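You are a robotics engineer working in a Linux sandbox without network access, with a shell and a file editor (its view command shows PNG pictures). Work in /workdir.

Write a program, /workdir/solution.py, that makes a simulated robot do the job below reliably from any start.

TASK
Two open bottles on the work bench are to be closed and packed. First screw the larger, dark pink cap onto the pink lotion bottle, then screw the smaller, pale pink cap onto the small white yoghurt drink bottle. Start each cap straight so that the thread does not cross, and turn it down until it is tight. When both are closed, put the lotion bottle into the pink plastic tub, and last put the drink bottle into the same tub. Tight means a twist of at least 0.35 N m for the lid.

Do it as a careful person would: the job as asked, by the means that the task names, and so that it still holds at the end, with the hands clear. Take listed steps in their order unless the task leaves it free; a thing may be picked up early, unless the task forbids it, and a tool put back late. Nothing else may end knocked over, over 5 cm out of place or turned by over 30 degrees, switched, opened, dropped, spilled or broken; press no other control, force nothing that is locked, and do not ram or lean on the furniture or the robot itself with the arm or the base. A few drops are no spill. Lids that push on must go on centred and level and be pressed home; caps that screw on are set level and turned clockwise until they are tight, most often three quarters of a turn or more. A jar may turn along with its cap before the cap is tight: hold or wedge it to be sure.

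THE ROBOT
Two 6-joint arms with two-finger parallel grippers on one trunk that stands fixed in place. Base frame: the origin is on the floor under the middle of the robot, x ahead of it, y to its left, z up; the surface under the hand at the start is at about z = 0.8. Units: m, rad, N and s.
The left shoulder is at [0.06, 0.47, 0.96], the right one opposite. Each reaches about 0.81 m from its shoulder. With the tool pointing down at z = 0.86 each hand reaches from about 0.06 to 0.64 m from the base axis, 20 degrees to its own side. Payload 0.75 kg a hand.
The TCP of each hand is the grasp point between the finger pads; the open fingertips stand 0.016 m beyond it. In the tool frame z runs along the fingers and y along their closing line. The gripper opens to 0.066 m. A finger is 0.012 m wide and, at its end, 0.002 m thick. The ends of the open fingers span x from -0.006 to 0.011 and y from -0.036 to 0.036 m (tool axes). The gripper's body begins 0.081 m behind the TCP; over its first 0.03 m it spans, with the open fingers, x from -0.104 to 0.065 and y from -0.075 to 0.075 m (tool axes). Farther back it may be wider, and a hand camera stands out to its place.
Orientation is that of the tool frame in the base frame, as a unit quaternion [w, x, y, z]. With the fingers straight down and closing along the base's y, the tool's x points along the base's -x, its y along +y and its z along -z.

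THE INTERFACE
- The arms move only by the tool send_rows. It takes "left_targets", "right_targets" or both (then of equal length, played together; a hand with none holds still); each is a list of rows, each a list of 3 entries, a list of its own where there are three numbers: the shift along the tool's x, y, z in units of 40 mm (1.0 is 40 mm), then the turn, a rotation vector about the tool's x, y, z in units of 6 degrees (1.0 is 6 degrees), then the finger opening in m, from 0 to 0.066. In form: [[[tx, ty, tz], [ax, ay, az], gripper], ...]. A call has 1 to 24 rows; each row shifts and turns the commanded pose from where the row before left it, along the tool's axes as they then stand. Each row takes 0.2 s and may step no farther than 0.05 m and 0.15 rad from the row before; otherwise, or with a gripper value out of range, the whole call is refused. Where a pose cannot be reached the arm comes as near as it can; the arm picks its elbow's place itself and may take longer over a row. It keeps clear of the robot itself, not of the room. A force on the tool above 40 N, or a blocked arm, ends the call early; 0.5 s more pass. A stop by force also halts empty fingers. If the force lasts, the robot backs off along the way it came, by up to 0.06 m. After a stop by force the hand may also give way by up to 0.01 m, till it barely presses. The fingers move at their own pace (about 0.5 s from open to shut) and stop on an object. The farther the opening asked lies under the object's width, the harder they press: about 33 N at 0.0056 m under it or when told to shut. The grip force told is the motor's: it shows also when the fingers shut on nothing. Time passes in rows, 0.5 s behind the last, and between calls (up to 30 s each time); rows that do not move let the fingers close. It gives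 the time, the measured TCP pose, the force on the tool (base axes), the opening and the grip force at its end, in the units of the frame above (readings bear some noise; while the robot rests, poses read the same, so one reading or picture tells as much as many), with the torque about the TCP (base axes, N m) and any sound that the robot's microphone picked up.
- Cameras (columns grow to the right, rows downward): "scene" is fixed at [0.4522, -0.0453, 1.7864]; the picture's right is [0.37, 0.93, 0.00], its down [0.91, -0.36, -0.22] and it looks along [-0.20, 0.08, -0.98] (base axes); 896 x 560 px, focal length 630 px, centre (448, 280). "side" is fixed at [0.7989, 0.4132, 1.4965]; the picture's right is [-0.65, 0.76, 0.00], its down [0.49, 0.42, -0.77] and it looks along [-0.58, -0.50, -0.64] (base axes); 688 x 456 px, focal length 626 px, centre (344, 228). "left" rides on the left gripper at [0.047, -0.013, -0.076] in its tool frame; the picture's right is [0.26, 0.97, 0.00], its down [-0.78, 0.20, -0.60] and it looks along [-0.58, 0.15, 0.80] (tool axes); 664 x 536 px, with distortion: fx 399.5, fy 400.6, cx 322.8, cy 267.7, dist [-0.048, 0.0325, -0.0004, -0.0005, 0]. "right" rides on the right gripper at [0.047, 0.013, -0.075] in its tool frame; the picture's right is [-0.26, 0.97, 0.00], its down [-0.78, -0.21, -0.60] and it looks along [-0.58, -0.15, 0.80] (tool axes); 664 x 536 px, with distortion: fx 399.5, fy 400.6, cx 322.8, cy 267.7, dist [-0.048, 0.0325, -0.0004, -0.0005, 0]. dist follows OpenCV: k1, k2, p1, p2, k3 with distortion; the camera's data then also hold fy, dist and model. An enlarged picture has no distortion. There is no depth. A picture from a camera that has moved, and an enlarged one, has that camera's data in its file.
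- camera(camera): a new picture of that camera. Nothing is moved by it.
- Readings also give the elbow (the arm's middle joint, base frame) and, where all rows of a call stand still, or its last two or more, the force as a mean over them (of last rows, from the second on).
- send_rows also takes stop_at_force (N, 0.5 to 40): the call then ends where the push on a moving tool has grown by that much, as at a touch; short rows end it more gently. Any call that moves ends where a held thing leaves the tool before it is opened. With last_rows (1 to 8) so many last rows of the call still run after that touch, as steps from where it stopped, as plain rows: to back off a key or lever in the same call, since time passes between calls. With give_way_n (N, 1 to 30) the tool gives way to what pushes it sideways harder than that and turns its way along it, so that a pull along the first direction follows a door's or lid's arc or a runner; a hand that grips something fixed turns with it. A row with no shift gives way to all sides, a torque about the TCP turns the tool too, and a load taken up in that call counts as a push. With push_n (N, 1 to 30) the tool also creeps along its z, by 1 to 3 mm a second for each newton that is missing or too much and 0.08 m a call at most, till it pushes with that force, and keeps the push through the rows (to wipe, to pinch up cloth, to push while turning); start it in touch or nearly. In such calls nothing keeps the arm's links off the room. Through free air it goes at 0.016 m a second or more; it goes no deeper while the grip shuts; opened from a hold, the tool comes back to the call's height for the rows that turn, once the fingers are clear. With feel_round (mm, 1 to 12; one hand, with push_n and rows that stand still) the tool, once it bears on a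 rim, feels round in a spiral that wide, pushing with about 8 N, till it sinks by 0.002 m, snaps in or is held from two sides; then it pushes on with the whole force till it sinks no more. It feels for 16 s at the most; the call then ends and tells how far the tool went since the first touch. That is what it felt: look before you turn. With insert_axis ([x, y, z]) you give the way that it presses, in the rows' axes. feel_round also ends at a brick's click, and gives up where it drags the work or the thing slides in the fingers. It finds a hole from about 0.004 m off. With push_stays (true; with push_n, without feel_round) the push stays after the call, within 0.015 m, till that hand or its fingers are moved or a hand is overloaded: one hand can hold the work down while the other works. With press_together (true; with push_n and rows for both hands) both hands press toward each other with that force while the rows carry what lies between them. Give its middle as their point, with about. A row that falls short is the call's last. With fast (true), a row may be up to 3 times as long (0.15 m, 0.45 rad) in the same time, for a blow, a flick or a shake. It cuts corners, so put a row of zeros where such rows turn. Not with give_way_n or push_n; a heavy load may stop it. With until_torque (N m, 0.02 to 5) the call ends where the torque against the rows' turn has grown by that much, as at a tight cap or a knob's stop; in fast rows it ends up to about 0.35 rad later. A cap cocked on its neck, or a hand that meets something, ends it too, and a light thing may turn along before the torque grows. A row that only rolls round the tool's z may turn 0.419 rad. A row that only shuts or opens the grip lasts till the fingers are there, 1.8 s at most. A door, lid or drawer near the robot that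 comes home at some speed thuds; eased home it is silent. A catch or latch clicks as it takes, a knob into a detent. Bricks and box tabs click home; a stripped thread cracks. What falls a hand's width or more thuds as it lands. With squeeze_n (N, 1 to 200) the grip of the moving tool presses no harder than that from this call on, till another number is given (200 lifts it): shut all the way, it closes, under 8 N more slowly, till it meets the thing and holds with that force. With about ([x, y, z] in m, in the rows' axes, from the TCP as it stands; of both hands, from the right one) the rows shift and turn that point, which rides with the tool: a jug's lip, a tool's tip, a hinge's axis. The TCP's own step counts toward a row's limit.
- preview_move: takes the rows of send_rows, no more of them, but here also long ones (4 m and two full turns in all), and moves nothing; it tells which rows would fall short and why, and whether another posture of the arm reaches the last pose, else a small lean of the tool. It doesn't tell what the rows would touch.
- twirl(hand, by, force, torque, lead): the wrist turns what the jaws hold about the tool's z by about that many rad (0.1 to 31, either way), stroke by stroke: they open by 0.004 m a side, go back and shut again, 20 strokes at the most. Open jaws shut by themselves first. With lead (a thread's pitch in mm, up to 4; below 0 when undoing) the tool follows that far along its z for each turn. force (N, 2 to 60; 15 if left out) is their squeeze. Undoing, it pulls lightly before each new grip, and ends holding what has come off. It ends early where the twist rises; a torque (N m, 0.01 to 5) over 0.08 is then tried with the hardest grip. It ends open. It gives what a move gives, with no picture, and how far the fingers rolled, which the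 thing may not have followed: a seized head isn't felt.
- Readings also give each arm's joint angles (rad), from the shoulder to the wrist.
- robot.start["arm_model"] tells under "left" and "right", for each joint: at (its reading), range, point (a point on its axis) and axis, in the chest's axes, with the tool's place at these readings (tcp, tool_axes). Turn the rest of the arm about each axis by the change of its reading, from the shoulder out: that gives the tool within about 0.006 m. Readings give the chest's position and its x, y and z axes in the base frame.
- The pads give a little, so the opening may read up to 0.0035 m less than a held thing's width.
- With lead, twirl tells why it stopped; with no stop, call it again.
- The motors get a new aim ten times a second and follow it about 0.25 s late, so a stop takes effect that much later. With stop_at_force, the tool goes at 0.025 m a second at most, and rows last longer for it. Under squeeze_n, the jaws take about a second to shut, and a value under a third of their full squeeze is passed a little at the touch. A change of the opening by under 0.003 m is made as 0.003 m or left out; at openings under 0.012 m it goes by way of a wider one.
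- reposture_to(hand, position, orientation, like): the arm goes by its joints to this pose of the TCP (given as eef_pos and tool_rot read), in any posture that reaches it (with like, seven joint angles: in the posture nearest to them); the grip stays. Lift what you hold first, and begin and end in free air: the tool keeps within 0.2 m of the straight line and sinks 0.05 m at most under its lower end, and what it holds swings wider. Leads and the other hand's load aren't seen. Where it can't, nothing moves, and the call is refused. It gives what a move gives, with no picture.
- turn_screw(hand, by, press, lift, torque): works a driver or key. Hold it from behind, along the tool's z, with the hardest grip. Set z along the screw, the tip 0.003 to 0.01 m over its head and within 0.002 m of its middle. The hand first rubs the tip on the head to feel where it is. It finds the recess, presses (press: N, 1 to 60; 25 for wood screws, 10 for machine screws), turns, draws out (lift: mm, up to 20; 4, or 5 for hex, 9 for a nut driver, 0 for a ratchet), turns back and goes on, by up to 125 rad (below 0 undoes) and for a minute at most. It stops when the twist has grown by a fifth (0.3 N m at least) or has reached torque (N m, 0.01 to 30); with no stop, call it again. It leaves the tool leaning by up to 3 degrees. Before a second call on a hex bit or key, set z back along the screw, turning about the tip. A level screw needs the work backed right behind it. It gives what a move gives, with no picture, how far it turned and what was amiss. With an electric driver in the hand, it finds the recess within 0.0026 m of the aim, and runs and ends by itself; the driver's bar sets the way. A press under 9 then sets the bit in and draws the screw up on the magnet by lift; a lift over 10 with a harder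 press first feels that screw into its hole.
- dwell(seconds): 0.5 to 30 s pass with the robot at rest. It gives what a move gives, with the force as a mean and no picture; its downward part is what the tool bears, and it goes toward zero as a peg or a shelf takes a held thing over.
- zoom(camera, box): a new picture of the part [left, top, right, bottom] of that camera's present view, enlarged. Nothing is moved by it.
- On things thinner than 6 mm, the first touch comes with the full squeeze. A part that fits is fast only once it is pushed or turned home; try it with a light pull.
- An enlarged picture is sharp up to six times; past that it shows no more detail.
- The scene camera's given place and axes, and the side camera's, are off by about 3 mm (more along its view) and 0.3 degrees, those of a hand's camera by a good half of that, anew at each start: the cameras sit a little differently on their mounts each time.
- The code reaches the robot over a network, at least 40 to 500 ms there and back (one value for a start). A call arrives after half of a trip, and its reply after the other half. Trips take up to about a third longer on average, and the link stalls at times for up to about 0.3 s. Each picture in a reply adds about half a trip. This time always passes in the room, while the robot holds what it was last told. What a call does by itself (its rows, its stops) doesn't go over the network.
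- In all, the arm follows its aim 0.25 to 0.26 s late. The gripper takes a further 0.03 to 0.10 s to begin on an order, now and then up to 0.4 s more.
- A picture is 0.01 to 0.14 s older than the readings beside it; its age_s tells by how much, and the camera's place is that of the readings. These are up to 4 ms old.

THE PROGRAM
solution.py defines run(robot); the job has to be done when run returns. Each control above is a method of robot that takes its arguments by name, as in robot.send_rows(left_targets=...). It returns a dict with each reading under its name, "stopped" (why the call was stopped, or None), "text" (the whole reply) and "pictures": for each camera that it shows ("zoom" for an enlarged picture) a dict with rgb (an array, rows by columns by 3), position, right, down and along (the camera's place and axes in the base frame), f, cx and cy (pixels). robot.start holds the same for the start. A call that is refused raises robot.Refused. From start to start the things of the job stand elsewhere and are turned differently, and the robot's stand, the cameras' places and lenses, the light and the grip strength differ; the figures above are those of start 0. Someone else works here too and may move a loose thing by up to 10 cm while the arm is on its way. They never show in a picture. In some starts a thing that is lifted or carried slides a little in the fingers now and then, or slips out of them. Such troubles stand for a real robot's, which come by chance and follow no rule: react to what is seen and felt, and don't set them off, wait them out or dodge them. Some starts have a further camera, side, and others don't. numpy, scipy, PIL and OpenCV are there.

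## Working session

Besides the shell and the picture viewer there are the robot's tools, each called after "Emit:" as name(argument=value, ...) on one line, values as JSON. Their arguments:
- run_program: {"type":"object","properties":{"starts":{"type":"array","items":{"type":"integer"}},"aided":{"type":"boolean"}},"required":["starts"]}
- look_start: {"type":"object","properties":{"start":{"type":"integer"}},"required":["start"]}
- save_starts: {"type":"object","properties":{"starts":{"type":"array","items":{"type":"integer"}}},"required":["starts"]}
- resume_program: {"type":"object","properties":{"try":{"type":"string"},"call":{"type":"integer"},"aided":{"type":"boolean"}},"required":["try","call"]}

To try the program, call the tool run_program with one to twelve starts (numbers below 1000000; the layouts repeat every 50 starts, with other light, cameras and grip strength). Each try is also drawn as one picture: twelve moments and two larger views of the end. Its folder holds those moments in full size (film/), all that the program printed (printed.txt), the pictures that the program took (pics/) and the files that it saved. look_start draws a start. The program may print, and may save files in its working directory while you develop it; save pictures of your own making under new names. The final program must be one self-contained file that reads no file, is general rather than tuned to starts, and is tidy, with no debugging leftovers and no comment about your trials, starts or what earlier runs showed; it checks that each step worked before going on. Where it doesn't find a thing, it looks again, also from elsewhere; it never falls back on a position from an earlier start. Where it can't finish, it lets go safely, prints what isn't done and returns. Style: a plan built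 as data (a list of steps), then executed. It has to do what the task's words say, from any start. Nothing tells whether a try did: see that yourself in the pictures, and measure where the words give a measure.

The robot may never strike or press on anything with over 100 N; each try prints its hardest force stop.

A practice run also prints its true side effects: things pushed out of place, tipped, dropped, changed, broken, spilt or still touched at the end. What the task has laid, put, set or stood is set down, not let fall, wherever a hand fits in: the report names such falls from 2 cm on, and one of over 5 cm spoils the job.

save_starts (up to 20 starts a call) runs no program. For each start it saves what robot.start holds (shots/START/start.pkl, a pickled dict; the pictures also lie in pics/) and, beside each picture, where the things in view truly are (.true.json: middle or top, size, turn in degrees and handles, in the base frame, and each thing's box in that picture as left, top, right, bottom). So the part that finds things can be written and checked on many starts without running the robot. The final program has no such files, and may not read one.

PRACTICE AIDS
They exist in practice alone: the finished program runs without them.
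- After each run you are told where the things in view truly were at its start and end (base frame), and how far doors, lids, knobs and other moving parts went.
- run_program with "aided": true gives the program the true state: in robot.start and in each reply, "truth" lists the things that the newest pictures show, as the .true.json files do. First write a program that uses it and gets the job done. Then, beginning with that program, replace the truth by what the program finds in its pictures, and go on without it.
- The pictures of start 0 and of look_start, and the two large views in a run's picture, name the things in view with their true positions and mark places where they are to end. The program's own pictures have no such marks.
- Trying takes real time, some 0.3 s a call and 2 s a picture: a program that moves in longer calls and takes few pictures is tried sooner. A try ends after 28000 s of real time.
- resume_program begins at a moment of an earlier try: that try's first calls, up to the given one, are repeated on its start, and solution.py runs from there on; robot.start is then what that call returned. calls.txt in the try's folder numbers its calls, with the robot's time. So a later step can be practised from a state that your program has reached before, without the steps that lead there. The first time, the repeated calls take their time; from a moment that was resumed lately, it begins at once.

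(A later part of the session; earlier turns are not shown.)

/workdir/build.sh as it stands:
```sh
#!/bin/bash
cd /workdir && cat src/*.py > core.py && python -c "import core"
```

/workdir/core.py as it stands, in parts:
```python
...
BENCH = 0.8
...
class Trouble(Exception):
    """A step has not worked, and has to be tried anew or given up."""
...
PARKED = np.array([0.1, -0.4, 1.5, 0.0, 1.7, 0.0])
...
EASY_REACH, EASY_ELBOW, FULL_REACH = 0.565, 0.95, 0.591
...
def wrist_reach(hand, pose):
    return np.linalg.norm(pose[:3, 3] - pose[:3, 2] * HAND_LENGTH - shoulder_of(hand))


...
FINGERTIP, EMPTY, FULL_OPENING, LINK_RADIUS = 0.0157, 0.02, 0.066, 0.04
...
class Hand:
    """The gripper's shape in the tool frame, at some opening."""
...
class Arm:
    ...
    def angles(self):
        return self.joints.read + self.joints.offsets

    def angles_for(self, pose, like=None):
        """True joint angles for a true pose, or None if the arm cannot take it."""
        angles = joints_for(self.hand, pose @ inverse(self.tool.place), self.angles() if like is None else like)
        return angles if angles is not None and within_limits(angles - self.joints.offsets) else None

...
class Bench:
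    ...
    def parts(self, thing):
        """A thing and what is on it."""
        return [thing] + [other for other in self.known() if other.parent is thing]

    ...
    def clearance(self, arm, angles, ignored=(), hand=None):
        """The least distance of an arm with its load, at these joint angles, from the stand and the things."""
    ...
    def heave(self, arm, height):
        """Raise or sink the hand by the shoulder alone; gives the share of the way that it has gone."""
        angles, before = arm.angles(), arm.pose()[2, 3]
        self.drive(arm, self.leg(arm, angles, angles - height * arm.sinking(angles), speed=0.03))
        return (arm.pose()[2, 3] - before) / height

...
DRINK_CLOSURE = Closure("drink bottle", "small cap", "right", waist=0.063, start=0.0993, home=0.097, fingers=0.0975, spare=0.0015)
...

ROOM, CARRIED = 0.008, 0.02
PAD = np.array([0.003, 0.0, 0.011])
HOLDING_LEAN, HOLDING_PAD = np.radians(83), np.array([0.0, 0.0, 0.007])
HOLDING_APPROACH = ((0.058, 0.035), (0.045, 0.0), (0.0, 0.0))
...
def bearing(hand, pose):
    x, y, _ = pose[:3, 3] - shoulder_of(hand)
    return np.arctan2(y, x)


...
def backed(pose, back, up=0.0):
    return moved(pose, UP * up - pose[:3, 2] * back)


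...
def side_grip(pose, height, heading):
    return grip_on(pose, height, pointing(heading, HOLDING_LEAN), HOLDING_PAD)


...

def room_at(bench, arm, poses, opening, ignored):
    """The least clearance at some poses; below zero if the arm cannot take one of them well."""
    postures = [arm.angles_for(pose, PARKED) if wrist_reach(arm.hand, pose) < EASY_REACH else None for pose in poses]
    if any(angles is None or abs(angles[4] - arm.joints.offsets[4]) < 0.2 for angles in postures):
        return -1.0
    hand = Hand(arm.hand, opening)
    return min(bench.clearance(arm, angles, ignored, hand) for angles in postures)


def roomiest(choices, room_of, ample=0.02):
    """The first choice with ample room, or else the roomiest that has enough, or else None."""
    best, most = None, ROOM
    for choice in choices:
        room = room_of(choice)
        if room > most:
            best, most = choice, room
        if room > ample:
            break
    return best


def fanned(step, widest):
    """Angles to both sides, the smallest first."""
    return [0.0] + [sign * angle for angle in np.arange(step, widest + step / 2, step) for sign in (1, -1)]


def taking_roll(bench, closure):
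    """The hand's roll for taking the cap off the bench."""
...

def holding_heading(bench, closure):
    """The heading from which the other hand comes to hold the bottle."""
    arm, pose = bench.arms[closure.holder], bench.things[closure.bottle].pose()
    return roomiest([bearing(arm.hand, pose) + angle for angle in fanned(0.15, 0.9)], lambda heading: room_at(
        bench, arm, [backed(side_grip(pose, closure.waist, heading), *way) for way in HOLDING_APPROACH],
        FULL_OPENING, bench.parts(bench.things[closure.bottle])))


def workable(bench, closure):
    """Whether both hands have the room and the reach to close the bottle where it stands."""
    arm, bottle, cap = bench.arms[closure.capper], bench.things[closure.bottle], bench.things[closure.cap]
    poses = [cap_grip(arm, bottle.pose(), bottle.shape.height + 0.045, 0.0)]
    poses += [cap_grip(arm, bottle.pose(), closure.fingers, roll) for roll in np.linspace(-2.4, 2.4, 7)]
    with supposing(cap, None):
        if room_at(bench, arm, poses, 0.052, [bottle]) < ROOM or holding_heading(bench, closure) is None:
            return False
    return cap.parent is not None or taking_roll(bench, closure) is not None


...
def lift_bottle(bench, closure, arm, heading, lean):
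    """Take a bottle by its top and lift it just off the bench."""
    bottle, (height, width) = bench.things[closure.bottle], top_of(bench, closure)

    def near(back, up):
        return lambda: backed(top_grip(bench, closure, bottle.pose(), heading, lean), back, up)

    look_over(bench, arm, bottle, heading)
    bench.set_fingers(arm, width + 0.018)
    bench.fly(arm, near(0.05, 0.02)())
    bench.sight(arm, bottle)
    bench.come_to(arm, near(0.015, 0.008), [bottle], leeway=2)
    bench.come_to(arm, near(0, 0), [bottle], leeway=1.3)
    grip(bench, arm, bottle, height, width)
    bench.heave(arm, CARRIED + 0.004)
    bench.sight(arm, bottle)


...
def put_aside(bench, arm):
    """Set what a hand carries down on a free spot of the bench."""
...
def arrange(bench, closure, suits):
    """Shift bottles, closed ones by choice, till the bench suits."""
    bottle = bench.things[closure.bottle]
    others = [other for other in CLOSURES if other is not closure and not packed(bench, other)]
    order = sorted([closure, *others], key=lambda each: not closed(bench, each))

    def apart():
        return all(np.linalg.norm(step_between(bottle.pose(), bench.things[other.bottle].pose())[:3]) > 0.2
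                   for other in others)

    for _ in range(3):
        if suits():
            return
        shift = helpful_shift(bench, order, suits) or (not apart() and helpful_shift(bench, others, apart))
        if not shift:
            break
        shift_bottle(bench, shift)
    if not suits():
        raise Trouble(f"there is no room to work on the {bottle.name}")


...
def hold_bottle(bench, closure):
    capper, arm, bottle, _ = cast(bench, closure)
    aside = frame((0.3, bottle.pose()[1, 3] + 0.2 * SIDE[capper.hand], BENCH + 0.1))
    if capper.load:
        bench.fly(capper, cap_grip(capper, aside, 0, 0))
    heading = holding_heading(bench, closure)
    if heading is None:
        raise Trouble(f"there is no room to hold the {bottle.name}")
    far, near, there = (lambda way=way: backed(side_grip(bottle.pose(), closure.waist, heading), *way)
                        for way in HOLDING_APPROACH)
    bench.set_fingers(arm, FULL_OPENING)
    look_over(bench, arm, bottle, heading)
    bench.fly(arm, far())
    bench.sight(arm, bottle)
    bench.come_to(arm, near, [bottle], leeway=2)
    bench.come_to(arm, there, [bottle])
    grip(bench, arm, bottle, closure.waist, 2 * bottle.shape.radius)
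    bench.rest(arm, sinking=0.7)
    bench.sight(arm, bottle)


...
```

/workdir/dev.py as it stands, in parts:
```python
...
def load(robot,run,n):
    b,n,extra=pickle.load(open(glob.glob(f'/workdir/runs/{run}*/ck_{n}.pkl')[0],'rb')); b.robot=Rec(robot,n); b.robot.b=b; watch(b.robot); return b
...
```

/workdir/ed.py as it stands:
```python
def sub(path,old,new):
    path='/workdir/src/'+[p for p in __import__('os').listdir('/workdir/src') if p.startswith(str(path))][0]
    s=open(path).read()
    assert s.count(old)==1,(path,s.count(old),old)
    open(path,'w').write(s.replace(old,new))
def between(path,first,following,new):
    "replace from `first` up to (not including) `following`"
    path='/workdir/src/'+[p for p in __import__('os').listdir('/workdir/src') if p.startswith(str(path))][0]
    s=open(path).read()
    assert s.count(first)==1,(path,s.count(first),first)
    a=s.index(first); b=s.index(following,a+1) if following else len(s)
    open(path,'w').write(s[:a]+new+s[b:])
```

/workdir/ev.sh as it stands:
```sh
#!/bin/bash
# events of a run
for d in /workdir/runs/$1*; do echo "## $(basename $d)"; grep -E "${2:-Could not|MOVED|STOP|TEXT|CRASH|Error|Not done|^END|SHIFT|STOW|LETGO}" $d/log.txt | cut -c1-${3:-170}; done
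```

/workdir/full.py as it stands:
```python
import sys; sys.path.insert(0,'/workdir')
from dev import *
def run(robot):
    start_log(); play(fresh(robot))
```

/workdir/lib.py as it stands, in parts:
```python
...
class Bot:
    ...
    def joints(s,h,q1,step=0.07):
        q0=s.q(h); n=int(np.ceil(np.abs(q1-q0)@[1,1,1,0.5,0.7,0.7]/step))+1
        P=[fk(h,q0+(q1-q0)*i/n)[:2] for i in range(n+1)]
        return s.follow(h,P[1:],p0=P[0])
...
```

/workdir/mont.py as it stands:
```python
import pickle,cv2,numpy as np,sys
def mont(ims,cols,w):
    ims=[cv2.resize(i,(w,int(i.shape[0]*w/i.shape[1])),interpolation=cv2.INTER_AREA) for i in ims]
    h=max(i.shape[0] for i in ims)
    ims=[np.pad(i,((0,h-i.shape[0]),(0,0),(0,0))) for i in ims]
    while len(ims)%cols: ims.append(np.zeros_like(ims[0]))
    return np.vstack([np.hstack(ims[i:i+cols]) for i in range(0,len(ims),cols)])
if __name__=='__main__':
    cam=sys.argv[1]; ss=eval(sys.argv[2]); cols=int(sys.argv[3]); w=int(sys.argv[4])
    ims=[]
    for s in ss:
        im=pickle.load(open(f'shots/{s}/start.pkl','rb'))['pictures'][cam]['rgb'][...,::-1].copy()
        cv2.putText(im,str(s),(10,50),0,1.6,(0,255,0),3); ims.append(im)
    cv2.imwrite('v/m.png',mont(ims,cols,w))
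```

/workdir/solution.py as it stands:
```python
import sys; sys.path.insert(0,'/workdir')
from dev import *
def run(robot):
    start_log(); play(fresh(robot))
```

```bash
cd /workdir; ./ev.sh 053 "Could not|MOVED|STOP|TEXT|CRASH|Error|Not done|^END" 170
```

```text
## 053_start18
END 367 474.2 cpu 37 lot 609,-13,804 y24 t0 | dri 553,13,804 y85 t0 | sma 553,13,901 y-113 t0 | lar 609,-13,904 y-96 t0 | tub 574,-8,800 y-24 t0
## 053_start19
END 377 541.3 cpu 33 lot 637,-111,804 y78 t0 | dri 580,-139,804 y-159 t0 | sma 580,-139,901 y107 t0 | tub 611,-128,800 y19 t0 | lar 637,-111,904 y137 t0
## 053_start22
END 379 526.9 cpu 36 lot 692,-42,804 y-32 t0 | dri 631,-62,804 y-106 t0 | lar 692,-42,904 y131 t0 | sma 631,-62,901 y81 t0 | tub 654,-53,800 y-168 t0
## 053_start23
  [303] STOP stopped in row 4 (right hand): the held thing left the tool; the commanded pose is now the measured one
Could not put the lotion bottle into the tub: the lotion bottle has slipped out of the right hand.
  [346] MOVED tub 666,-94,800 y175 t0 -> tub 666,-99,800 y176 t0
END 390 488.5 cpu 41 lot 699,-96,804 y129 t0 | dri 641,-88,804 y165 t0 | lar 699,-96,904 y97 t0 | sma 641,-88,901 y142 t0 | tub 663,-97,800 y177 t0
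## 053_start24
Could not hold the drink bottle: there is no room to hold the drink bottle.
Could not hold the drink bottle: there is no room to hold the drink bottle.
Could not hold the drink bottle: there is no room to hold the drink bottle.
Could not hold the drink bottle: there is no room to hold the drink bottle.
Could not hold the drink bottle: there is no room to hold the drink bottle.
  [196] STOP stopped in row 13 (right hand): the held thing left the tool; the commanded pose is now the measured one
  [196] TEXT heard: thud
Could not take the hands away: the small cap has slipped out of the right hand.
Not done: find the things; take the small cap; hold the drink bottle; set the small cap level on the drink bottle; screw the small cap tight; let go of the drink bottle; 
END 202 252.4 cpu 18 lot 287,37,800 y36 t0 | dri 393,-188,800 y-106 t0 | sma 434,-407,800 y-116 t0 | tub 553,-72,800 y161 t0 | lar 287,37,900 y133 t0
## 053_start30
END 417 519.2 cpu 40 lot 658,18,804 y-138 t0 | dri 594,8,804 y-43 t0 | sma 594,8,901 y62 t0 | lar 658,18,904 y173 t0 | tub 624,24,800 y3 t0
```

```bash
cd /workdir; grep "===" runs/053_start24/log.txt | sed -n '6,10p'; cat > d2.py <<'EOF'
from dbg import *
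import core,glob
ns=sorted(int(f.split('_')[-1][:-4]) for f in glob.glob('runs/053_start24/ck_*.pkl'))
for n in ns[6:9]:
    b,n,t=pickle.load(open(f'runs/053_start24/ck_{n}.pkl','rb')); c=DRINK_CLOSURE
    arm,pose=b.arms[c.holder],b.things[c.bottle].pose()
    print(n,t,workable(b,c),(pose[:3,3]*1e3).round(1),[round(room_at(b,arm,[backed(side_grip(pose,c.waist,bearing(arm.hand,pose)+a),*w) for w in HOLDING_APPROACH],FULL_OPENING,b.parts(b.things[c.bottle]))*1e3,1) for a in fanned(0.15,0.9)],
      [round(wrist_reach(arm.hand,backed(side_grip(pose,c.waist,bearing(arm.hand,pose)+a),0,0))*1e3,1) for a in fanned(0.15,0.45)])
EOF
python d2.py; sed -n '/put the lotion/,/put the drink/p' runs/053_start23/log.txt | cut -c1-200 | sed -n '7,22p'; grep -A12 "STOW" runs/053_start23/log.txt | tail -3 | cut -c1-200
```

```text
=== let go of the lotion bottle call 126 t 149.7
=== take the small cap call 135 t 169.1
=== hold the drink bottle call 151 t 187.8
=== take the hands away call 152 t 191.0
=== find the things call 156 t 196.7
135 None True [ 386.2 -191.3  800. ] [np.float64(-50.9), np.float64(-23.6), np.float64(-35.1), np.float64(3.4), np.float64(-8.7), np.float64(21.8), np.float64(-1.2), -1000.0, -1000.0, -1000.0, -1000.0, -1000.0, -1000.0] [np.float64(537.0), np.float64(540.1), np.float64(540.1), np.float64(549.4), np.float64(549.4), np.float64(564.3), np.float64(564.3)]
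151 None False [ 388.3 -191.5  800.1] [np.float64(-53.6), np.float64(-24.9), np.float64(-34.2), np.float64(0.6), np.float64(-7.4), -1000.0, -1000.0, -1000.0, -1000.0, -1000.0, -1000.0, -1000.0, -1000.0] [np.float64(538.0), np.float64(541.2), np.float64(541.2), np.float64(550.5), np.float64(550.5), np.float64(565.4), np.float64(565.4)]
152 None False [ 388.3 -191.5  800.1] [np.float64(-53.6), np.float64(-24.9), np.float64(-34.2), np.float64(2.2), np.float64(-7.4), -1000.0, -1000.0, -1000.0, -1000.0, -1000.0, -1000.0, -1000.0, -1000.0] [np.float64(538.0), np.float64(541.2), np.float64(541.2), np.float64(550.5), np.float64(550.5), np.float64(565.4), np.float64(565.4)]
  heave 24 share 0.36 est z 808.7 t0.6 fz -5.9 lot 457,143,808 y162 t1
  302_right lar:0.85/1.00/0.70 lot:0.80/0.99/0.22 
  route 302 from [451. 146. 809.] [ 1.    0.85  0.97  0.02  0.33 -0.02] free 8: [451. 146. 981.] f21 [ 1.01  0.6   0.93 -0.    0.44  0.  ]
  [303] STOP stopped in row 4 (right hand): the held thing left the tool; the commanded pose is now the measured one
Could not put the lotion bottle into the tub: the lotion bottle has slipped out of the right hand.
=== take the hands away call 303 t 364.4
=== find the things call 310 t 375.1
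  313_scene tub:0.90/0.99/1.00 sma:1.00/1.00/1.00 dri:0.68/0.99/0.62 
  313_scene search lotion bottle 0.91/1.00/0.47 [450. 147. 800.] true 458,145,800 y162 t0
=== put the lotion bottle into the tub call 315 t 379.9
  STOW right [35.  8.  4.] head 24 lean 56 gap 30 reach 0.578
  318_right lar:0.94/1.00/0.88 lot:0.84/1.00/0.73 
  321_right lar:0.94/1.00/0.88 
  323_right lar:0.80/1.00/1.00 lot:0.93/1.00/0.21 
  326_right lar:0.81/1.00/1.00 lot:0.89/1.00/0.26 
  heave 24 share 0.39 est z 809.4 t0.6 fz -11.1 lot 458,146,809 y162 t1
  373_scene tub:0.78/1.00/0.28 lar:0.90/1.00/0.19 
  374_side tub:0.69/0.96/0.95 dri:0.85/1.00/0.78 lar:0.15/0.00/0.30 sma:0.91/1.00/0.31 
  376_right sma:0.69/1.00/0.72 dri:0.80/0.98/0.40 tub:1.00/1.00/0.27 
```

```bash
cd /workdir && cat > e3.py <<'EOF'
from ed import *
between(80,'def room_at(','def fanned','''def room_at(bench, arm, poses, opening, ignored):
    """The least clearance at some poses. A stretched arm or a straight wrist counts as too little room."""
    postures = [arm.angles_for(pose, PARKED) for pose in poses]
    if any(angles is None for angles in postures):
        return -1.0
    strain = max(0.5 * max(wrist_reach(arm.hand, pose) - EASY_REACH for pose in poses),
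                 0.1 * max(0.2 - abs(angles[4] - arm.joints.offsets[4]) for angles in postures))
    if strain > ROOM:
        return -1.0
    hand = Hand(arm.hand, opening)
    room = min(bench.clearance(arm, angles, ignored, hand) for angles in postures)
    return min(room, ROOM - strain) if strain > 0 else room


def roomiest(choices, room_of, enough=ROOM, ample=0.02):
    """The first choice with ample room, or else the roomiest that has enough, or else None."""
    best, most = None, enough
    for choice in choices:
        room = room_of(choice)
        if room > most:
            best, most = choice, room
        if room > ample:
            break
    return best


''')
sub(80,"ROOM, CARRIED = 0.008, 0.02\n","ROOM, LEAST_ROOM, CARRIED = 0.008, 0.003, 0.02\n")
sub(80,"def holding_heading(bench, closure):","def holding_heading(bench, closure, enough):")
sub(80,"        FULL_OPENING, bench.parts(bench.things[closure.bottle])))","        FULL_OPENING, bench.parts(bench.things[closure.bottle])), enough)")
sub(80,"def workable(bench, closure):","def workable(bench, closure, enough=ROOM):")
sub(80,"[bottle]) < ROOM or holding_heading(bench, closure) is None:","[bottle]) < enough or holding_heading(bench, closure, enough) is None:")
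sub(90,'''    heading = holding_heading(bench, closure)
    if heading is None:
        raise Trouble(f"there is no room to hold the {bottle.name}")
''','''    heading = holding_heading(bench, closure, LEAST_ROOM)
    if heading is None or not workable(bench, closure, LEAST_ROOM):
        if capper.load:
            put_aside(bench, capper)
        raise Trouble(f"there is no room to work on the {bottle.name}")
''')
sub(90,'''    bench.heave(arm, CARRIED + 0.004)
''','''    for _ in range(3):
        if (short := BENCH + CARRIED - bottle.pose()[2, 3]) > 0.004:
            bench.heave(arm, short + 0.002)
''')
EOF
python e3.py && ./build.sh && sed -i 's/print(n,t,workable(b,c),/print(n,t,workable(b,c),workable(b,c,LEAST_ROOM),/' d2.py && python d2.py | cut -c1-200; cp full.py solution.py
```

```text
135 None True True [ 386.2 -191.3  800. ] [np.float64(-50.9), np.float64(-23.6), np.float64(-35.1), np.float64(3.4), np.float64(-8.7), np.float64(21.8), np.float64(-1.2), -1000.0, -1000.0, -1000.0, -1
151 None False True [ 388.3 -191.5  800.1] [np.float64(-53.6), np.float64(-24.9), np.float64(-34.2), np.float64(0.6), np.float64(-7.4), np.float64(-3.1), np.float64(-1.5), -1000.0, -1000.0, -1000.0, -
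152 None False True [ 388.3 -191.5  800.1] [np.float64(-53.6), np.float64(-24.9), np.float64(-34.2), np.float64(2.2), np.float64(-7.4), np.float64(7.8), np.float64(-1.5), -1000.0, -1000.0, -1000.0, -1
```

Emit:
run_program(starts=[24,28,29,31,32,33,34,35], aided=true)

```text
start 24: the program ran to its end; ended at 447 s after 354 calls; force stops 0; side effects: none; picture: runs/054_start24/film.png
truly, at the start (base frame, m): lotion bottle middle [0.288, 0.035, 0.858], turned 35.0 degrees; yoghurt drink middle [0.393, -0.188, 0.851], turned -106.0 degrees; pink strainer tub top [0.553, -0.072, 0.804], turned 161.0 degrees; lid middle [0.3, -0.2, 0.805], turned -90.0 degrees; noodle press crank middle [0.67, 0.463, 0.915], turned to 0.0 degrees (shut 0.0, open 360.0); stiff noodle dough bar middle [0.5, 0.31, 0.821], turned -86.0 degrees; stiff noodle dough bar middle [0.555, 0.31, 0.821], turned -91.0 degrees; noodle press roller middle [0.705, 0.5, 0.9], turned to -0.0 degrees (shut 0.0, open 360.0); pink strainer tub middle [0.553, -0.072, 0.876], turned 161.0 degrees; noodle press middle [0.645, 0.5, 0.875], turned -90.0 degrees; pastry board middle [0.57, 0.305, 0.806], turned -90.0 degrees; chilled bean paste portion middle [0.63, 0.33, 0.828], turned -90.0 degrees; chilled bean paste portion middle [0.63, 0.28, 0.828], turned -90.0 degrees; cup sealer lever middle [0.725, -0.25, 1.033], turned to -0.0 degrees (shut 0.0, open 44.0); lid middle [0.3, 0.18, 0.81], turned -90.0 degrees
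truly, at the end (base frame, m): lotion bottle middle [0.59, -0.072, 0.862], turned 28.0 degrees; yoghurt drink middle [0.528, -0.062, 0.855], turned -93.0 degrees; pink strainer tub top [0.553, -0.072, 0.804], turned 161.0 degrees; takeaway cup middle [0.53, -0.49, 0.848], turned -90.0 degrees; stiff noodle dough bar middle [0.5, 0.31, 0.821], turned -86.0 degrees; noodle press crank middle [0.67, 0.463, 0.915], turned to 0.0 degrees (shut 0.0, open 360.0); sauce dish middle [0.32, -0.65, 0.812], turned -90.0 degrees
truly, parts that move: noodle press crank turns from 0 (shut) to 360 (open) degrees: 0 at the start, 0 to 0 on the way, 0 at the end; noodle press roller turns from 0 (shut) to 360 (open) degrees: -0 at the start, -0 to -0 on the way, -0 at the end; cup sealer lever turns from 0 (shut) to 44 (open) degrees: -0 at the start, -0 to -0 on the way, -0 at the end; cake press lever turns from 0 (shut) to 44 (open) degrees: -0 at the start, -0 to -0 on the way, -0 at the end; cup sealer power switch turns from -10 (shut) to 10 (open) degrees: -10 at the start, -10 to -10 on the way, -10 at the end; kitchen scale tare button slides from 0 (shut) to 2 (open) mm: -0 at the start, -0 to -0 on the way, -0 at the end; sesame mill crank turns from 0 (shut) to 360 (open) degrees: -0 at the start, -0 to -0 on the way, -0 at the end; sesame mill drawer slides from 0 (shut) to 74 (open) mm: 0 at the start, 0 to 0 on the way, 0 at the end

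start 28: the program ran to its end; ended at 537 s after 364 calls; force stops 0; side effects: none; picture: runs/054_start28/film.png
truly, at the start (base frame, m): lotion bottle middle [0.479, 0.068, 0.858], turned -7.0 degrees; yoghurt drink middle [0.325, -0.095, 0.851], turned 150.0 degrees; pink strainer tub top [0.604, -0.079, 0.804], turned 168.0 degrees; lid middle [0.35, -0.2, 0.805], turned -90.0 degrees; lid middle [0.35, 0.18, 0.81], turned -90.0 degrees; pink strainer tub middle [0.604, -0.079, 0.876], turned 168.0 degrees
truly, at the end (base frame, m): lotion bottle middle [0.649, -0.08, 0.862], turned -8.0 degrees; yoghurt drink middle [0.578, -0.066, 0.855], turned 172.0 degrees; pink strainer tub top [0.604, -0.079, 0.804], turned 168.0 degrees; takeaway cup middle [0.58, -0.49, 0.848], turned -90.0 degrees; sauce dish middle [0.37, -0.65, 0.812], turned -90.0 degrees
truly, parts that move: cake press lever turns from 0 (shut) to 44 (open) degrees: -0 at the start, -0 to -0 on the way, -0 at the end; pastry tool drawer slides from 0 (shut) to 328 (open) mm: 0 at the start, 0 to 0 on the way, 0 at the end; cup sealer power switch turns from -10 (shut) to 10 (open) degrees: -10 at the start, -10 to -10 on the way, -10 at the end; sesame mill drawer slides from 0 (shut) to 74 (open) mm: 0 at the start, 0 to 0 on the way, 0 at the end; noodle press crank turns from 0 (shut) to 360 (open) degrees: 0 at the start, 0 to 0 on the way, 0 at the end; tea spoon drawer slides from 0 (shut) to 328 (open) mm: 0 at the start, 0 to 0 on the way, 0 at the end; cup sealer lever turns from 0 (shut) to 44 (open) degrees: -0 at the start, -0 to -0 on the way, -0 at the end; sesame mill crank turns from 0 (shut) to 360 (open) degrees: -0 at the start, -0 to -0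 on the way, -0 at the end

start 29: the program ran to its end; ended at 519 s after 354 calls; force stops 1, the hardest at 40 N; side effects: none; picture: runs/054_start29/film.png
truly, at the start (base frame, m): lotion bottle middle [0.354, 0.082, 0.858], turned -123.0 degrees; yoghurt drink middle [0.382, -0.055, 0.851], turned -158.0 degrees; pink strainer tub top [0.591, -0.054, 0.804], turned -22.0 degrees; lid middle [0.3, 0.18, 0.81], turned -90.0 degrees; lid middle [0.3, -0.2, 0.805], turned -90.0 degrees; stiff noodle dough bar middle [0.5, 0.31, 0.821], turned -86.0 degrees; pink strainer tub middle [0.591, -0.054, 0.876], turned -22.0 degrees
truly, at the end (base frame, m): lotion bottle middle [0.632, -0.057, 0.862], turned -134.0 degrees; yoghurt drink middle [0.571, -0.033, 0.855], turned -177.0 degrees; takeaway cup middle [0.53, -0.49, 0.848], turned -90.0 degrees; sauce dish middle [0.32, -0.65, 0.812], turned -90.0 degrees
truly, parts that move: noodle press crank turns from 0 (shut) to 360 (open) degrees: 0 at the start, 0 to 0 on the way, 0 at the end; pastry tool drawer slides from 0 (shut) to 328 (open) mm: 0 at the start, 0 to 0 on the way, 0 at the end; cake press lever turns from 0 (shut) to 44 (open) degrees: -0 at the start, -0 to -0 on the way, -0 at the end; cup sealer power switch turns from -10 (shut) to 10 (open) degrees: -10 at the start, -10 to -10 on the way, -10 at the end; cup sealer lever turns from 0 (shut) to 44 (open) degrees: -0 at the start, -0 to -0 on the way, -0 at the end; sesame mill drawer slides from 0 (shut) to 74 (open) mm: 0 at the start, 0 to 0 on the way, 0 at the end; sesame mill crank turns from 0 (shut) to 360 (open) degrees: -0 at the start, -0 to -0 on the way, -0 at the end

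start 31: the program ran to its end; ended at 681 s after 460 calls; force stops 0; side effects: none; picture: runs/054_start31/film.png
truly, at the start (base frame, m): lotion bottle middle [0.444, 0.039, 0.858], turned 161.0 degrees; yoghurt drink middle [0.363, 0.008, 0.851], turned 52.0 degrees; pink strainer tub top [0.61, -0.026, 0.804], turned 172.0 degrees; lid middle [0.3, 0.18, 0.81], turned -90.0 degrees; lid middle [0.3, -0.2, 0.805], turned -90.0 degrees; stiff noodle dough bar middle [0.5, 0.31, 0.821], turned -86.0 degrees
truly, at the end (base frame, m): lotion bottle middle [0.638, -0.038, 0.862], turned 127.0 degrees; yoghurt drink middle [0.582, -0.014, 0.855], turned 63.0 degrees; pink strainer tub top [0.606, -0.03, 0.804], turned 170.0 degrees; takeaway cup middle [0.53, -0.49, 0.848], turned -90.0 degrees; sauce dish middle [0.32, -0.65, 0.812], turned -90.0 degrees; stiff noodle dough bar middle [0.5, 0.31, 0.821], turned -86.0 degrees; noodle press crank middle [0.67, 0.464, 0.915], turned to 0.0 degrees (shut 0.0, open 360.0)
truly, parts that move: noodle press crank turns from 0 (shut) to 360 (open) degrees: 0 at the start, 0 to 0 on the way, 0 at the end; cake press lever turns from 0 (shut) to 44 (open) degrees: -0 at the start, -0 to -0 on the way, -0 at the end; cup sealer power switch turns from -10 (shut) to 10 (open) degrees: -10 at the start, -10 to -10 on the way, -10 at the end; sesame mill drawer slides from 0 (shut) to 74 (open) mm: 0 at the start, 0 to 0 on the way, 0 at the end; sesame mill crank turns from 0 (shut) to 360 (open) degrees: -0 at the start, -0 to -0 on the way, -0 at the end; cup sealer lever turns from 0 (shut) to 44 (open) degrees: -0 at the start, -0 to -0 on the way, -0 at the end

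start 32: the program ran to its end; ended at 601 s after 395 calls; force stops 0; side effects: none; picture: runs/054_start32/film.png
truly, at the start (base frame, m): lotion bottle middle [0.362, -0.024, 0.858], turned 97.0 degrees; yoghurt drink middle [0.404, -0.105, 0.851], turned 163.0 degrees; pink strainer tub top [0.574, -0.048, 0.804], turned 8.0 degrees; lid middle [0.3, -0.2, 0.805], turned -90.0 degrees; noodle press crank middle [0.67, 0.463, 0.915], turned to 0.0 degrees (shut 0.0, open 360.0); stiff noodle dough bar middle [0.5, 0.31, 0.821], turned -86.0 degrees; stiff noodle dough bar middle [0.555, 0.31, 0.821], turned -91.0 degrees; noodle press roller middle [0.705, 0.5, 0.9], turned to -0.0 degrees (shut 0.0, open 360.0); noodle press middle [0.645, 0.5, 0.875], turned -90.0 degrees; pastry board middle [0.57, 0.305, 0.806], turned -90.0 degrees; chilled bean paste portion middle [0.63, 0.33, 0.828], turned -90.0 degrees; pink strainer tub middle [0.574, -0.048, 0.876], turned 8.0 degrees; cup sealer lever middle [0.725, -0.25, 1.033], turned to -0.0 degrees (shut 0.0, open 44.0); lid middle [0.3, 0.18, 0.81], turned -90.0 degrees
truly, at the end (base frame, m): lotion bottle middle [0.55, -0.048, 0.862], turned 64.0 degrees; yoghurt drink middle [0.619, -0.035, 0.855], turned 67.0 degrees; takeaway cup middle [0.53, -0.49, 0.848], turned -90.0 degrees; stiff noodle dough bar middle [0.5, 0.31, 0.821], turned -86.0 degrees; sauce dish middle [0.32, -0.65, 0.812], turned -90.0 degrees
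truly, parts that move: noodle press crank turns from 0 (shut) to 360 (open) degrees: 0 at the start, 0 to 0 on the way, 0 at the end; noodle press roller turns from 0 (shut) to 360 (open) degrees: -0 at the start, -0 to -0 on the way, -0 at the end; cup sealer lever turns from 0 (shut) to 44 (open) degrees: -0 at the start, -0 to -0 on the way, -0 at the end; cake press lever turns from 0 (shut) to 44 (open) degrees: -0 at the start, -0 to -0 on the way, -0 at the end; cup sealer power switch turns from -10 (shut) to 10 (open) degrees: -10 at the start, -10 to -10 on the way, -10 at the end; sesame mill drawer slides from 0 (shut) to 74 (open) mm: 0 at the start, 0 to 0 on the way, 0 at the end; kitchen scale tare button slides from 0 (shut) to 2 (open) mm: -0 at the start, -0 to -0 on the way, -0 at the end; sesame mill crank turns from 0 (shut) to 360 (open) degrees: -0 at the start, -0 to -0 on the way, -0 at the end

start 33: the program ran to its end; ended at 506 s after 336 calls; force stops 0; side effects: none; picture: runs/054_start33/film.png
truly, at the start (base frame, m): lotion bottle middle [0.387, 0.078, 0.858], turned 46.0 degrees; yoghurt drink middle [0.376, -0.051, 0.851], turned 107.0 degrees; pink strainer tub top [0.513, 0.031, 0.804], turned -92.0 degrees; lid middle [0.3, 0.23, 0.81], turned -90.0 degrees; lid middle [0.3, -0.15, 0.805], turned -90.0 degrees; pink strainer tub middle [0.513, 0.031, 0.876], turned -92.0 degrees; stiff noodle dough bar middle [0.5, 0.36, 0.821], turned -86.0 degrees; stiff noodle dough bar middle [0.555, 0.36, 0.821], turned -91.0 degrees
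truly, at the end (base frame, m): lotion bottle middle [0.521, -0.004, 0.862], turned 75.0 degrees; yoghurt drink middle [0.525, 0.058, 0.855], turned 154.0 degrees; pink strainer tub top [0.513, 0.031, 0.804], turned -92.0 degrees; takeaway cup middle [0.53, -0.44, 0.848], turned -90.0 degrees; sauce dish middle [0.32, -0.6, 0.812], turned -90.0 degrees; stiff noodle dough bar middle [0.5, 0.36, 0.821], turned -86.0 degrees
truly, parts that move: cake press lever turns from 0 (shut) to 44 (open) degrees: -0 at the start, -0 to -0 on the way, -0 at the end; noodle press crank turns from 0 (shut) to 360 (open) degrees: 0 at the start, 0 to 0 on the way, 0 at the end; cup sealer power switch turns from -10 (shut) to 10 (open) degrees: -10 at the start, -10 to -10 on the way, -10 at the end; sesame mill drawer slides from 0 (shut) to 74 (open) mm: 0 at the start, 0 to 0 on the way, 0 at the end; cup sealer lever turns from 0 (shut) to 44 (open) degrees: -0 at the start, -0 to -0 on the way, -0 at the end; sesame mill crank turns from 0 (shut) to 360 (open) degrees: -0 at the start, -0 to -0 on the way, -0 at the end

start 34: the program ran to its end; ended at 611 s after 386 calls; force stops 0; side effects: none; picture: runs/054_start34/film.png
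truly, at the start (base frame, m): lotion bottle middle [0.31, 0.0, 0.858], turned -27.0 degrees; yoghurt drink middle [0.405, -0.108, 0.851], turned 137.0 degrees; pink strainer tub top [0.591, -0.072, 0.804], turned -92.0 degrees; lid middle [0.3, -0.2, 0.805], turned -90.0 degrees; lid middle [0.3, 0.18, 0.81], turned -90.0 degrees; pink strainer tub middle [0.591, -0.072, 0.876], turned -92.0 degrees; cup sealer lever middle [0.725, -0.25, 1.033], turned to -0.0 degrees (shut 0.0, open 44.0)
truly, at the end (base frame, m): lotion bottle middle [0.591, -0.028, 0.862], turned -85.0 degrees; yoghurt drink middle [0.593, -0.098, 0.855], turned 83.0 degrees; pink strainer tub top [0.584, -0.071, 0.804], turned -96.0 degrees; takeaway cup middle [0.53, -0.49, 0.848], turned -90.0 degrees; stiff noodle dough bar middle [0.5, 0.31, 0.821], turned -86.0 degrees
truly, parts that move: cup sealer lever turns from 0 (shut) to 44 (open) degrees: -0 at the start, -0 to -0 on the way, -0 at the end; noodle press crank turns from 0 (shut) to 360 (open) degrees: 0 at the start, 0 to 0 on the way, 0 at the end; cup sealer power switch turns from -10 (shut) to 10 (open) degrees: -10 at the start, -10 to -10 on the way, -10 at the end; cake press lever turns from 0 (shut) to 44 (open) degrees: -0 at the start, -0 to -0 on the way, -0 at the end; sesame mill crank turns from 0 (shut) to 360 (open) degrees: -0 at the start, -0 to -0 on the way, -0 at the end; sesame mill drawer slides from 0 (shut) to 74 (open) mm: 0 at the start, 0 to 0 on the way, 0 at the end

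start 35: the program ran to its end; ended at 476 s after 370 calls; force stops 0; side effects: none; picture: runs/054_start35/film.png
truly, at the start (base frame, m): lotion bottle middle [0.398, 0.071, 0.858], turned 159.0 degrees; yoghurt drink middle [0.312, -0.127, 0.851], turned -123.0 degrees; pink strainer tub top [0.491, -0.118, 0.804], turned 73.0 degrees; lid middle [0.3, 0.18, 0.81], turned -90.0 degrees; lid middle [0.3, -0.2, 0.805], turned -90.0 degrees; pink strainer tub middle [0.491, -0.118, 0.876], turned 73.0 degrees; stiff noodle dough bar middle [0.5, 0.31, 0.821], turned -86.0 degrees; cup sealer lever middle [0.725, -0.25, 1.033], turned to -0.0 degrees (shut 0.0, open 44.0)
truly, at the end (base frame, m): lotion bottle middle [0.509, -0.087, 0.862], turned 85.0 degrees; yoghurt drink middle [0.484, -0.145, 0.855], turned 144.0 degrees; pink strainer tub top [0.491, -0.118, 0.804], turned 73.0 degrees; takeaway cup middle [0.53, -0.49, 0.848], turned -90.0 degrees; stiff noodle dough bar middle [0.5, 0.31, 0.821], turned -86.0 degrees; sauce dish middle [0.32, -0.65, 0.812], turned -90.0 degrees; noodle press crank middle [0.67, 0.463, 0.915], turned to 0.0 degrees (shut 0.0, open 360.0)
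truly, parts that move: cup sealer lever turns from 0 (shut) to 44 (open) degrees: -0 at the start, -0 to -0 on the way, -0 at the end; cake press lever turns from 0 (shut) to 44 (open) degrees: -0 at the start, -0 to -0 on the way, -0 at the end; pastry tool drawer slides from 0 (shut) to 328 (open) mm: 0 at the start, 0 to 0 on the way, 0 at the end; cup sealer power switch turns from -10 (shut) to 10 (open) degrees: -10 at the start, -10 to -10 on the way, -10 at the end; sesame mill drawer slides from 0 (shut) to 74 (open) mm: 0 at the start, 0 to 0 on the way, 0 at the end; noodle press crank turns from 0 (shut) to 360 (open) degrees: 0 at the start, 0 to 0 on the way, 0 at the end; kitchen scale tare button slides from 0 (shut) to 2 (open) mm: -0 at the start, -0 to -0 on the way, -0 at the end; sesame mill crank turns from 0 (shut) to 360 (open) degrees: -0 at the start, -0 to -0 on the way, -0 at the end
```

```bash
cd /workdir; ./ev.sh 054 "Could not|MOVED|STOP|TEXT|CRASH|Error|Not done|^END" 170
```

```text
## 054_start24
END 354 446.7 cpu 40 lot 590,-72,804 y28 t0 | dri 528,-62,804 y-93 t0 | sma 528,-62,901 y158 t0 | tub 553,-72,800 y161 t0 | lar 590,-72,904 y119 t0
## 054_start28
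END 364 536.3 cpu 37 lot 649,-80,804 y-8 t0 | dri 578,-66,804 y172 t0 | sma 578,-66,901 y158 t0 | lar 649,-80,904 y-178 t0 | tub 604,-79,800 y168 t0
## 054_start29
  [305] STOP stopped in row 4 (right hand): the force on the tool passed its limit at 40 N (the readings are from after the
END 354 517.4 cpu 38 lot 632,-57,804 y-134 t0 | dri 571,-33,804 y-177 t0 | lar 632,-57,904 y93 t0 | sma 571,-33,901 y137 t0 | tub 591,-54,800 y-22 t0
## 054_start31
Could not take the large cap: the lotion bottle is not where it was.
  [26] STOP stopped in row 1 (left hand): the held thing left the tool; the commanded pose is now the measured one
Could not take the hands away: the lotion bottle has slipped out of the left hand.
  [213] STOP stopped in row 3 (left hand): the held thing left the tool; the commanded pose is now the measured one
Could not take the small cap: the drink bottle has slipped out of the left hand.
  [453] MOVED tub 610,-28,800 y172 t0 -> tub 606,-30,800 y170 t0
END 460 679.6 cpu 51 lot 638,-38,804 y127 t0 | dri 582,-14,804 y63 t0 | lar 638,-38,904 y-135 t0 | sma 582,-14,901 y142 t0 | tub 606,-30,800 y170 t0
## 054_start32
END 395 599.0 cpu 36 lot 550,-48,804 y64 t0 | dri 619,-35,804 y67 t0 | sma 619,-35,901 y30 t0 | tub 574,-48,800 y8 t0 | lar 550,-48,904 y95 t0
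## 054_start33
END 336 504.8 cpu 46 lot 521,-4,804 y75 t0 | dri 525,58,804 y154 t0 | lar 521,-4,904 y167 t0 | sma 525,58,901 y-129 t0 | tub 513,31,800 y-92 t0
## 054_start34
  [337] MOVED tub 592,-71,798 y-93 t0 -> tub 588,-70,798 y-96 t1
  [337] TEXT right hand out of reach, approached as far as the arm can: row 1 (row 1: the arm is stretched; short by 0.0 m and 0.052 rad)
  [338] MOVED tub 588,-70,798 y-96 t1 -> tub 584,-71,800 y-96 t0
END 386 609.7 cpu 36 lot 591,-28,804 y-85 t0 | dri 593,-98,804 y83 t0 | sma 593,-98,901 y73 t0 | lar 591,-28,904 y70 t0 | tub 584,-71,800 y-96 t0
## 054_start35
END 370 475.5 cpu 35 lot 509,-87,804 y85 t0 | dri 484,-145,804 y144 t0 | lar 509,-87,904 y94 t0 | sma 484,-145,901 y64 t0 | tub 491,-118,800 y73 t0
```

```bash
cd /workdir; sed -n '/take the large cap/,/find the things call [1-9]/p' runs/054_start31/log.txt | cut -c1-170 | head -16; echo; sed -n '/put the lotion/,/put the drink/p' runs/054_start34/log.txt | cut -c1-200 | sed -n '2p;9,30p'; echo; sed -n '/put the drink/,$p' runs/054_start31/log.txt | cut -c1-170 | sed -n '2p;14,30p'
```

```text
=== take the large cap call 7 t 21.1
  SHIFT lotion bottle left lean 15 from [445.  41.] to [370. 120.] call 7
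  009_left lot:0.90/1.00/1.00 tub:0.93/1.00/0.92 dri:0.93/1.00/0.70 
  012_left lot:0.97/0.97/0.76 tub:0.80/1.00/0.61 
  015_left lot:0.94/0.92/0.88 tub:0.70/1.00/0.52 dri:0.95/1.00/0.12 
  020_left lot:0.85/0.96/0.89 tub:0.68/1.00/0.47 
  heave 22 share 0.48 est z 810.6 t1.1 fz -6.7 lot 445,38,810 y161 t1
  heave 11 share 1.64 est z 829.4 t3.0 fz 2.4 lot 452,26,798 y162 t8
  025_left lot:0.09/0.49/0.77 tub:0.58/0.82/0.41 
Could not take the large cap: the lotion bottle is not where it was.
=== take the hands away call 25 t 46.6
  [26] STOP stopped in row 1 (left hand): the held thing left the tool; the commanded pose is now the measured one
Could not take the hands away: the lotion bottle has slipped out of the left hand.
=== take the hands away call 26 t 48.5
=== find the things call 32 t 58.5
=== take the large cap call 37 t 64.6

  STOW right [35. -8.  4.] head 16 lean 38 gap 3 reach 0.591
  321_right lar:0.88/1.00/0.63 lot:0.79/1.00/0.26 
  route 321 from [287.  26. 825.] [ 1.14  0.27  1.76 -0.    0.4   0.  ] free 24: [287.  26. 997.] f36 [1.14 0.2  1.26 0.   1.   0.  ]
  route 322 from [287.  25. 999.] [1.14 0.19 1.27 0.   0.99 0.  ] free 180: [ 561.  -78. 1020.] f63 [ 512. -139. 1156.] f75 [601. -42. 991.] f50 [ 0.8   0.71  0.56 -0.44  1.1   0.56]
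  326_right lar:0.71/1.00/0.64 lot:0.98/1.00/0.26 
  327_scene sma:1.00/1.00/1.00 dri:0.83/0.99/0.55 tub:0.74/0.86/0.49 lar:0.90/1.00/0.52 lot:0.77/1.00/0.40 
  328_side sma:0.80/1.00/0.76 tub:0.59/1.00/0.92 lot:0.76/1.00/0.83 dri:0.80/1.00/0.77 lar:0.89/0.67/0.62 
  330_right lar:0.69/1.00/0.66 lot:0.96/1.00/0.26 
  332_right lar:0.70/0.95/0.67 tub:0.58/1.00/0.19 lot:0.93/0.71/0.20 
  334_right  
  LETGO est [598. -35. 803.] t1 true lot 598,-32,804 y-80 t2
  [337] MOVED tub 592,-71,798 y-93 t0 -> tub 588,-70,798 y-96 t1
  [337] TEXT right hand out of reach, approached as far as the arm can: row 1 (row 1: the arm is stretched; short by 0.0 m and 0.052 rad)
  [338] MOVED tub 588,-70,798 y-96 t1 -> tub 584,-71,800 y-96 t0
  347_scene tub:0.68/0.95/1.00 lar:0.74/1.00/1.00 sma:1.00/1.00/1.00 dri:0.87/0.98/0.55 lot:0.96/0.78/0.45 
  348_side tub:0.67/0.99/1.00 sma:0.82/1.00/1.00 dri:0.83/0.99/0.78 lar:1.00/1.00/0.27 
=== put the drink bottle into the tub call 348 t 543.9

  STOW right [-28.   8.   4.] head 64 lean 38 gap 12 reach 0.591
  443_scene tub:0.67/0.96/0.37 dri:0.97/1.00/0.24 sma:1.00/1.00/0.17 
  444_side tub:0.91/0.98/0.76 lar:0.91/1.00/0.77 dri:0.64/1.00/0.77 sma:0.67/1.00/0.53 
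  446_right sma:0.77/1.00/0.74 dri:0.77/0.83/0.31 lar:0.90/1.00/0.23 tub:1.00/1.00/0.17 
  448_right lar:0.84/1.00/1.00 sma:0.77/0.88/0.74 dri:0.72/0.46/0.32 lot:0.92/0.60/0.15 tub:0.96/0.99/0.13 
  450_right sma:0.96/1.00/0.28 tub:0.65/1.00/0.12 
  LETGO est [582. -12. 805.] t0 true dri 585,-11,804 y58 t1
  [453] MOVED tub 610,-28,800 y172 t0 -> tub 606,-30,800 y170 t0
  459_scene tub:0.76/0.95/1.00 lar:0.49/1.00/1.00 sma:0.80/1.00/0.93 lot:0.37/0.65/0.60 dri:0.86/0.72/0.54 
  460_side tub:0.93/0.99/0.82 lar:0.47/1.00/0.80 sma:1.00/1.00/0.34 
Both bottles are closed and in the tub.
END 460 679.6 cpu 51 lot 638,-38,804 y127 t0 | dri 582,-14,804 y63 t0 | lar 638,-38,904 y-135 t0 | sma 582,-14,901 y142 t0 | tub 606,-30,800 y170 t0
```

```bash
cd /workdir; ls; wc -l src/*; cat build.sh; cat full.py
```

```text
__pycache__
a.txt
b.txt
build.sh
core.py
d1.py
d2.py
dbg.py
dev.py
e1.py
e2.py
e3.py
ed.py
ev.sh
full.py
h1.py
kin.py
lay.py
layouts.pkl
lib.py
mont.py
o1.py
o2.py
o3.py
o4.py
old
ov.py
p1.py
p2.py
p3.py
p4.py
p5.py
pics
r1.py
rp.py
runs
shots
show.py
solution.py
src
start0
truthlib.py
v
vis.py
  161 src/10_geometry.py
  250 src/20_shapes.py
  118 src/30_estimate.py
  251 src/40_vision.py
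  133 src/50_arm.py
  126 src/60_world.py
  264 src/70_motion.py
  266 src/80_plan.py
  528 src/90_steps.py
 2097 total
#!/bin/bash
cd /workdir && cat src/*.py > core.py && python -c "import core"
import sys; sys.path.insert(0,'/workdir')
from dev import *
def run(robot):
    start_log(); play(fresh(robot))
```

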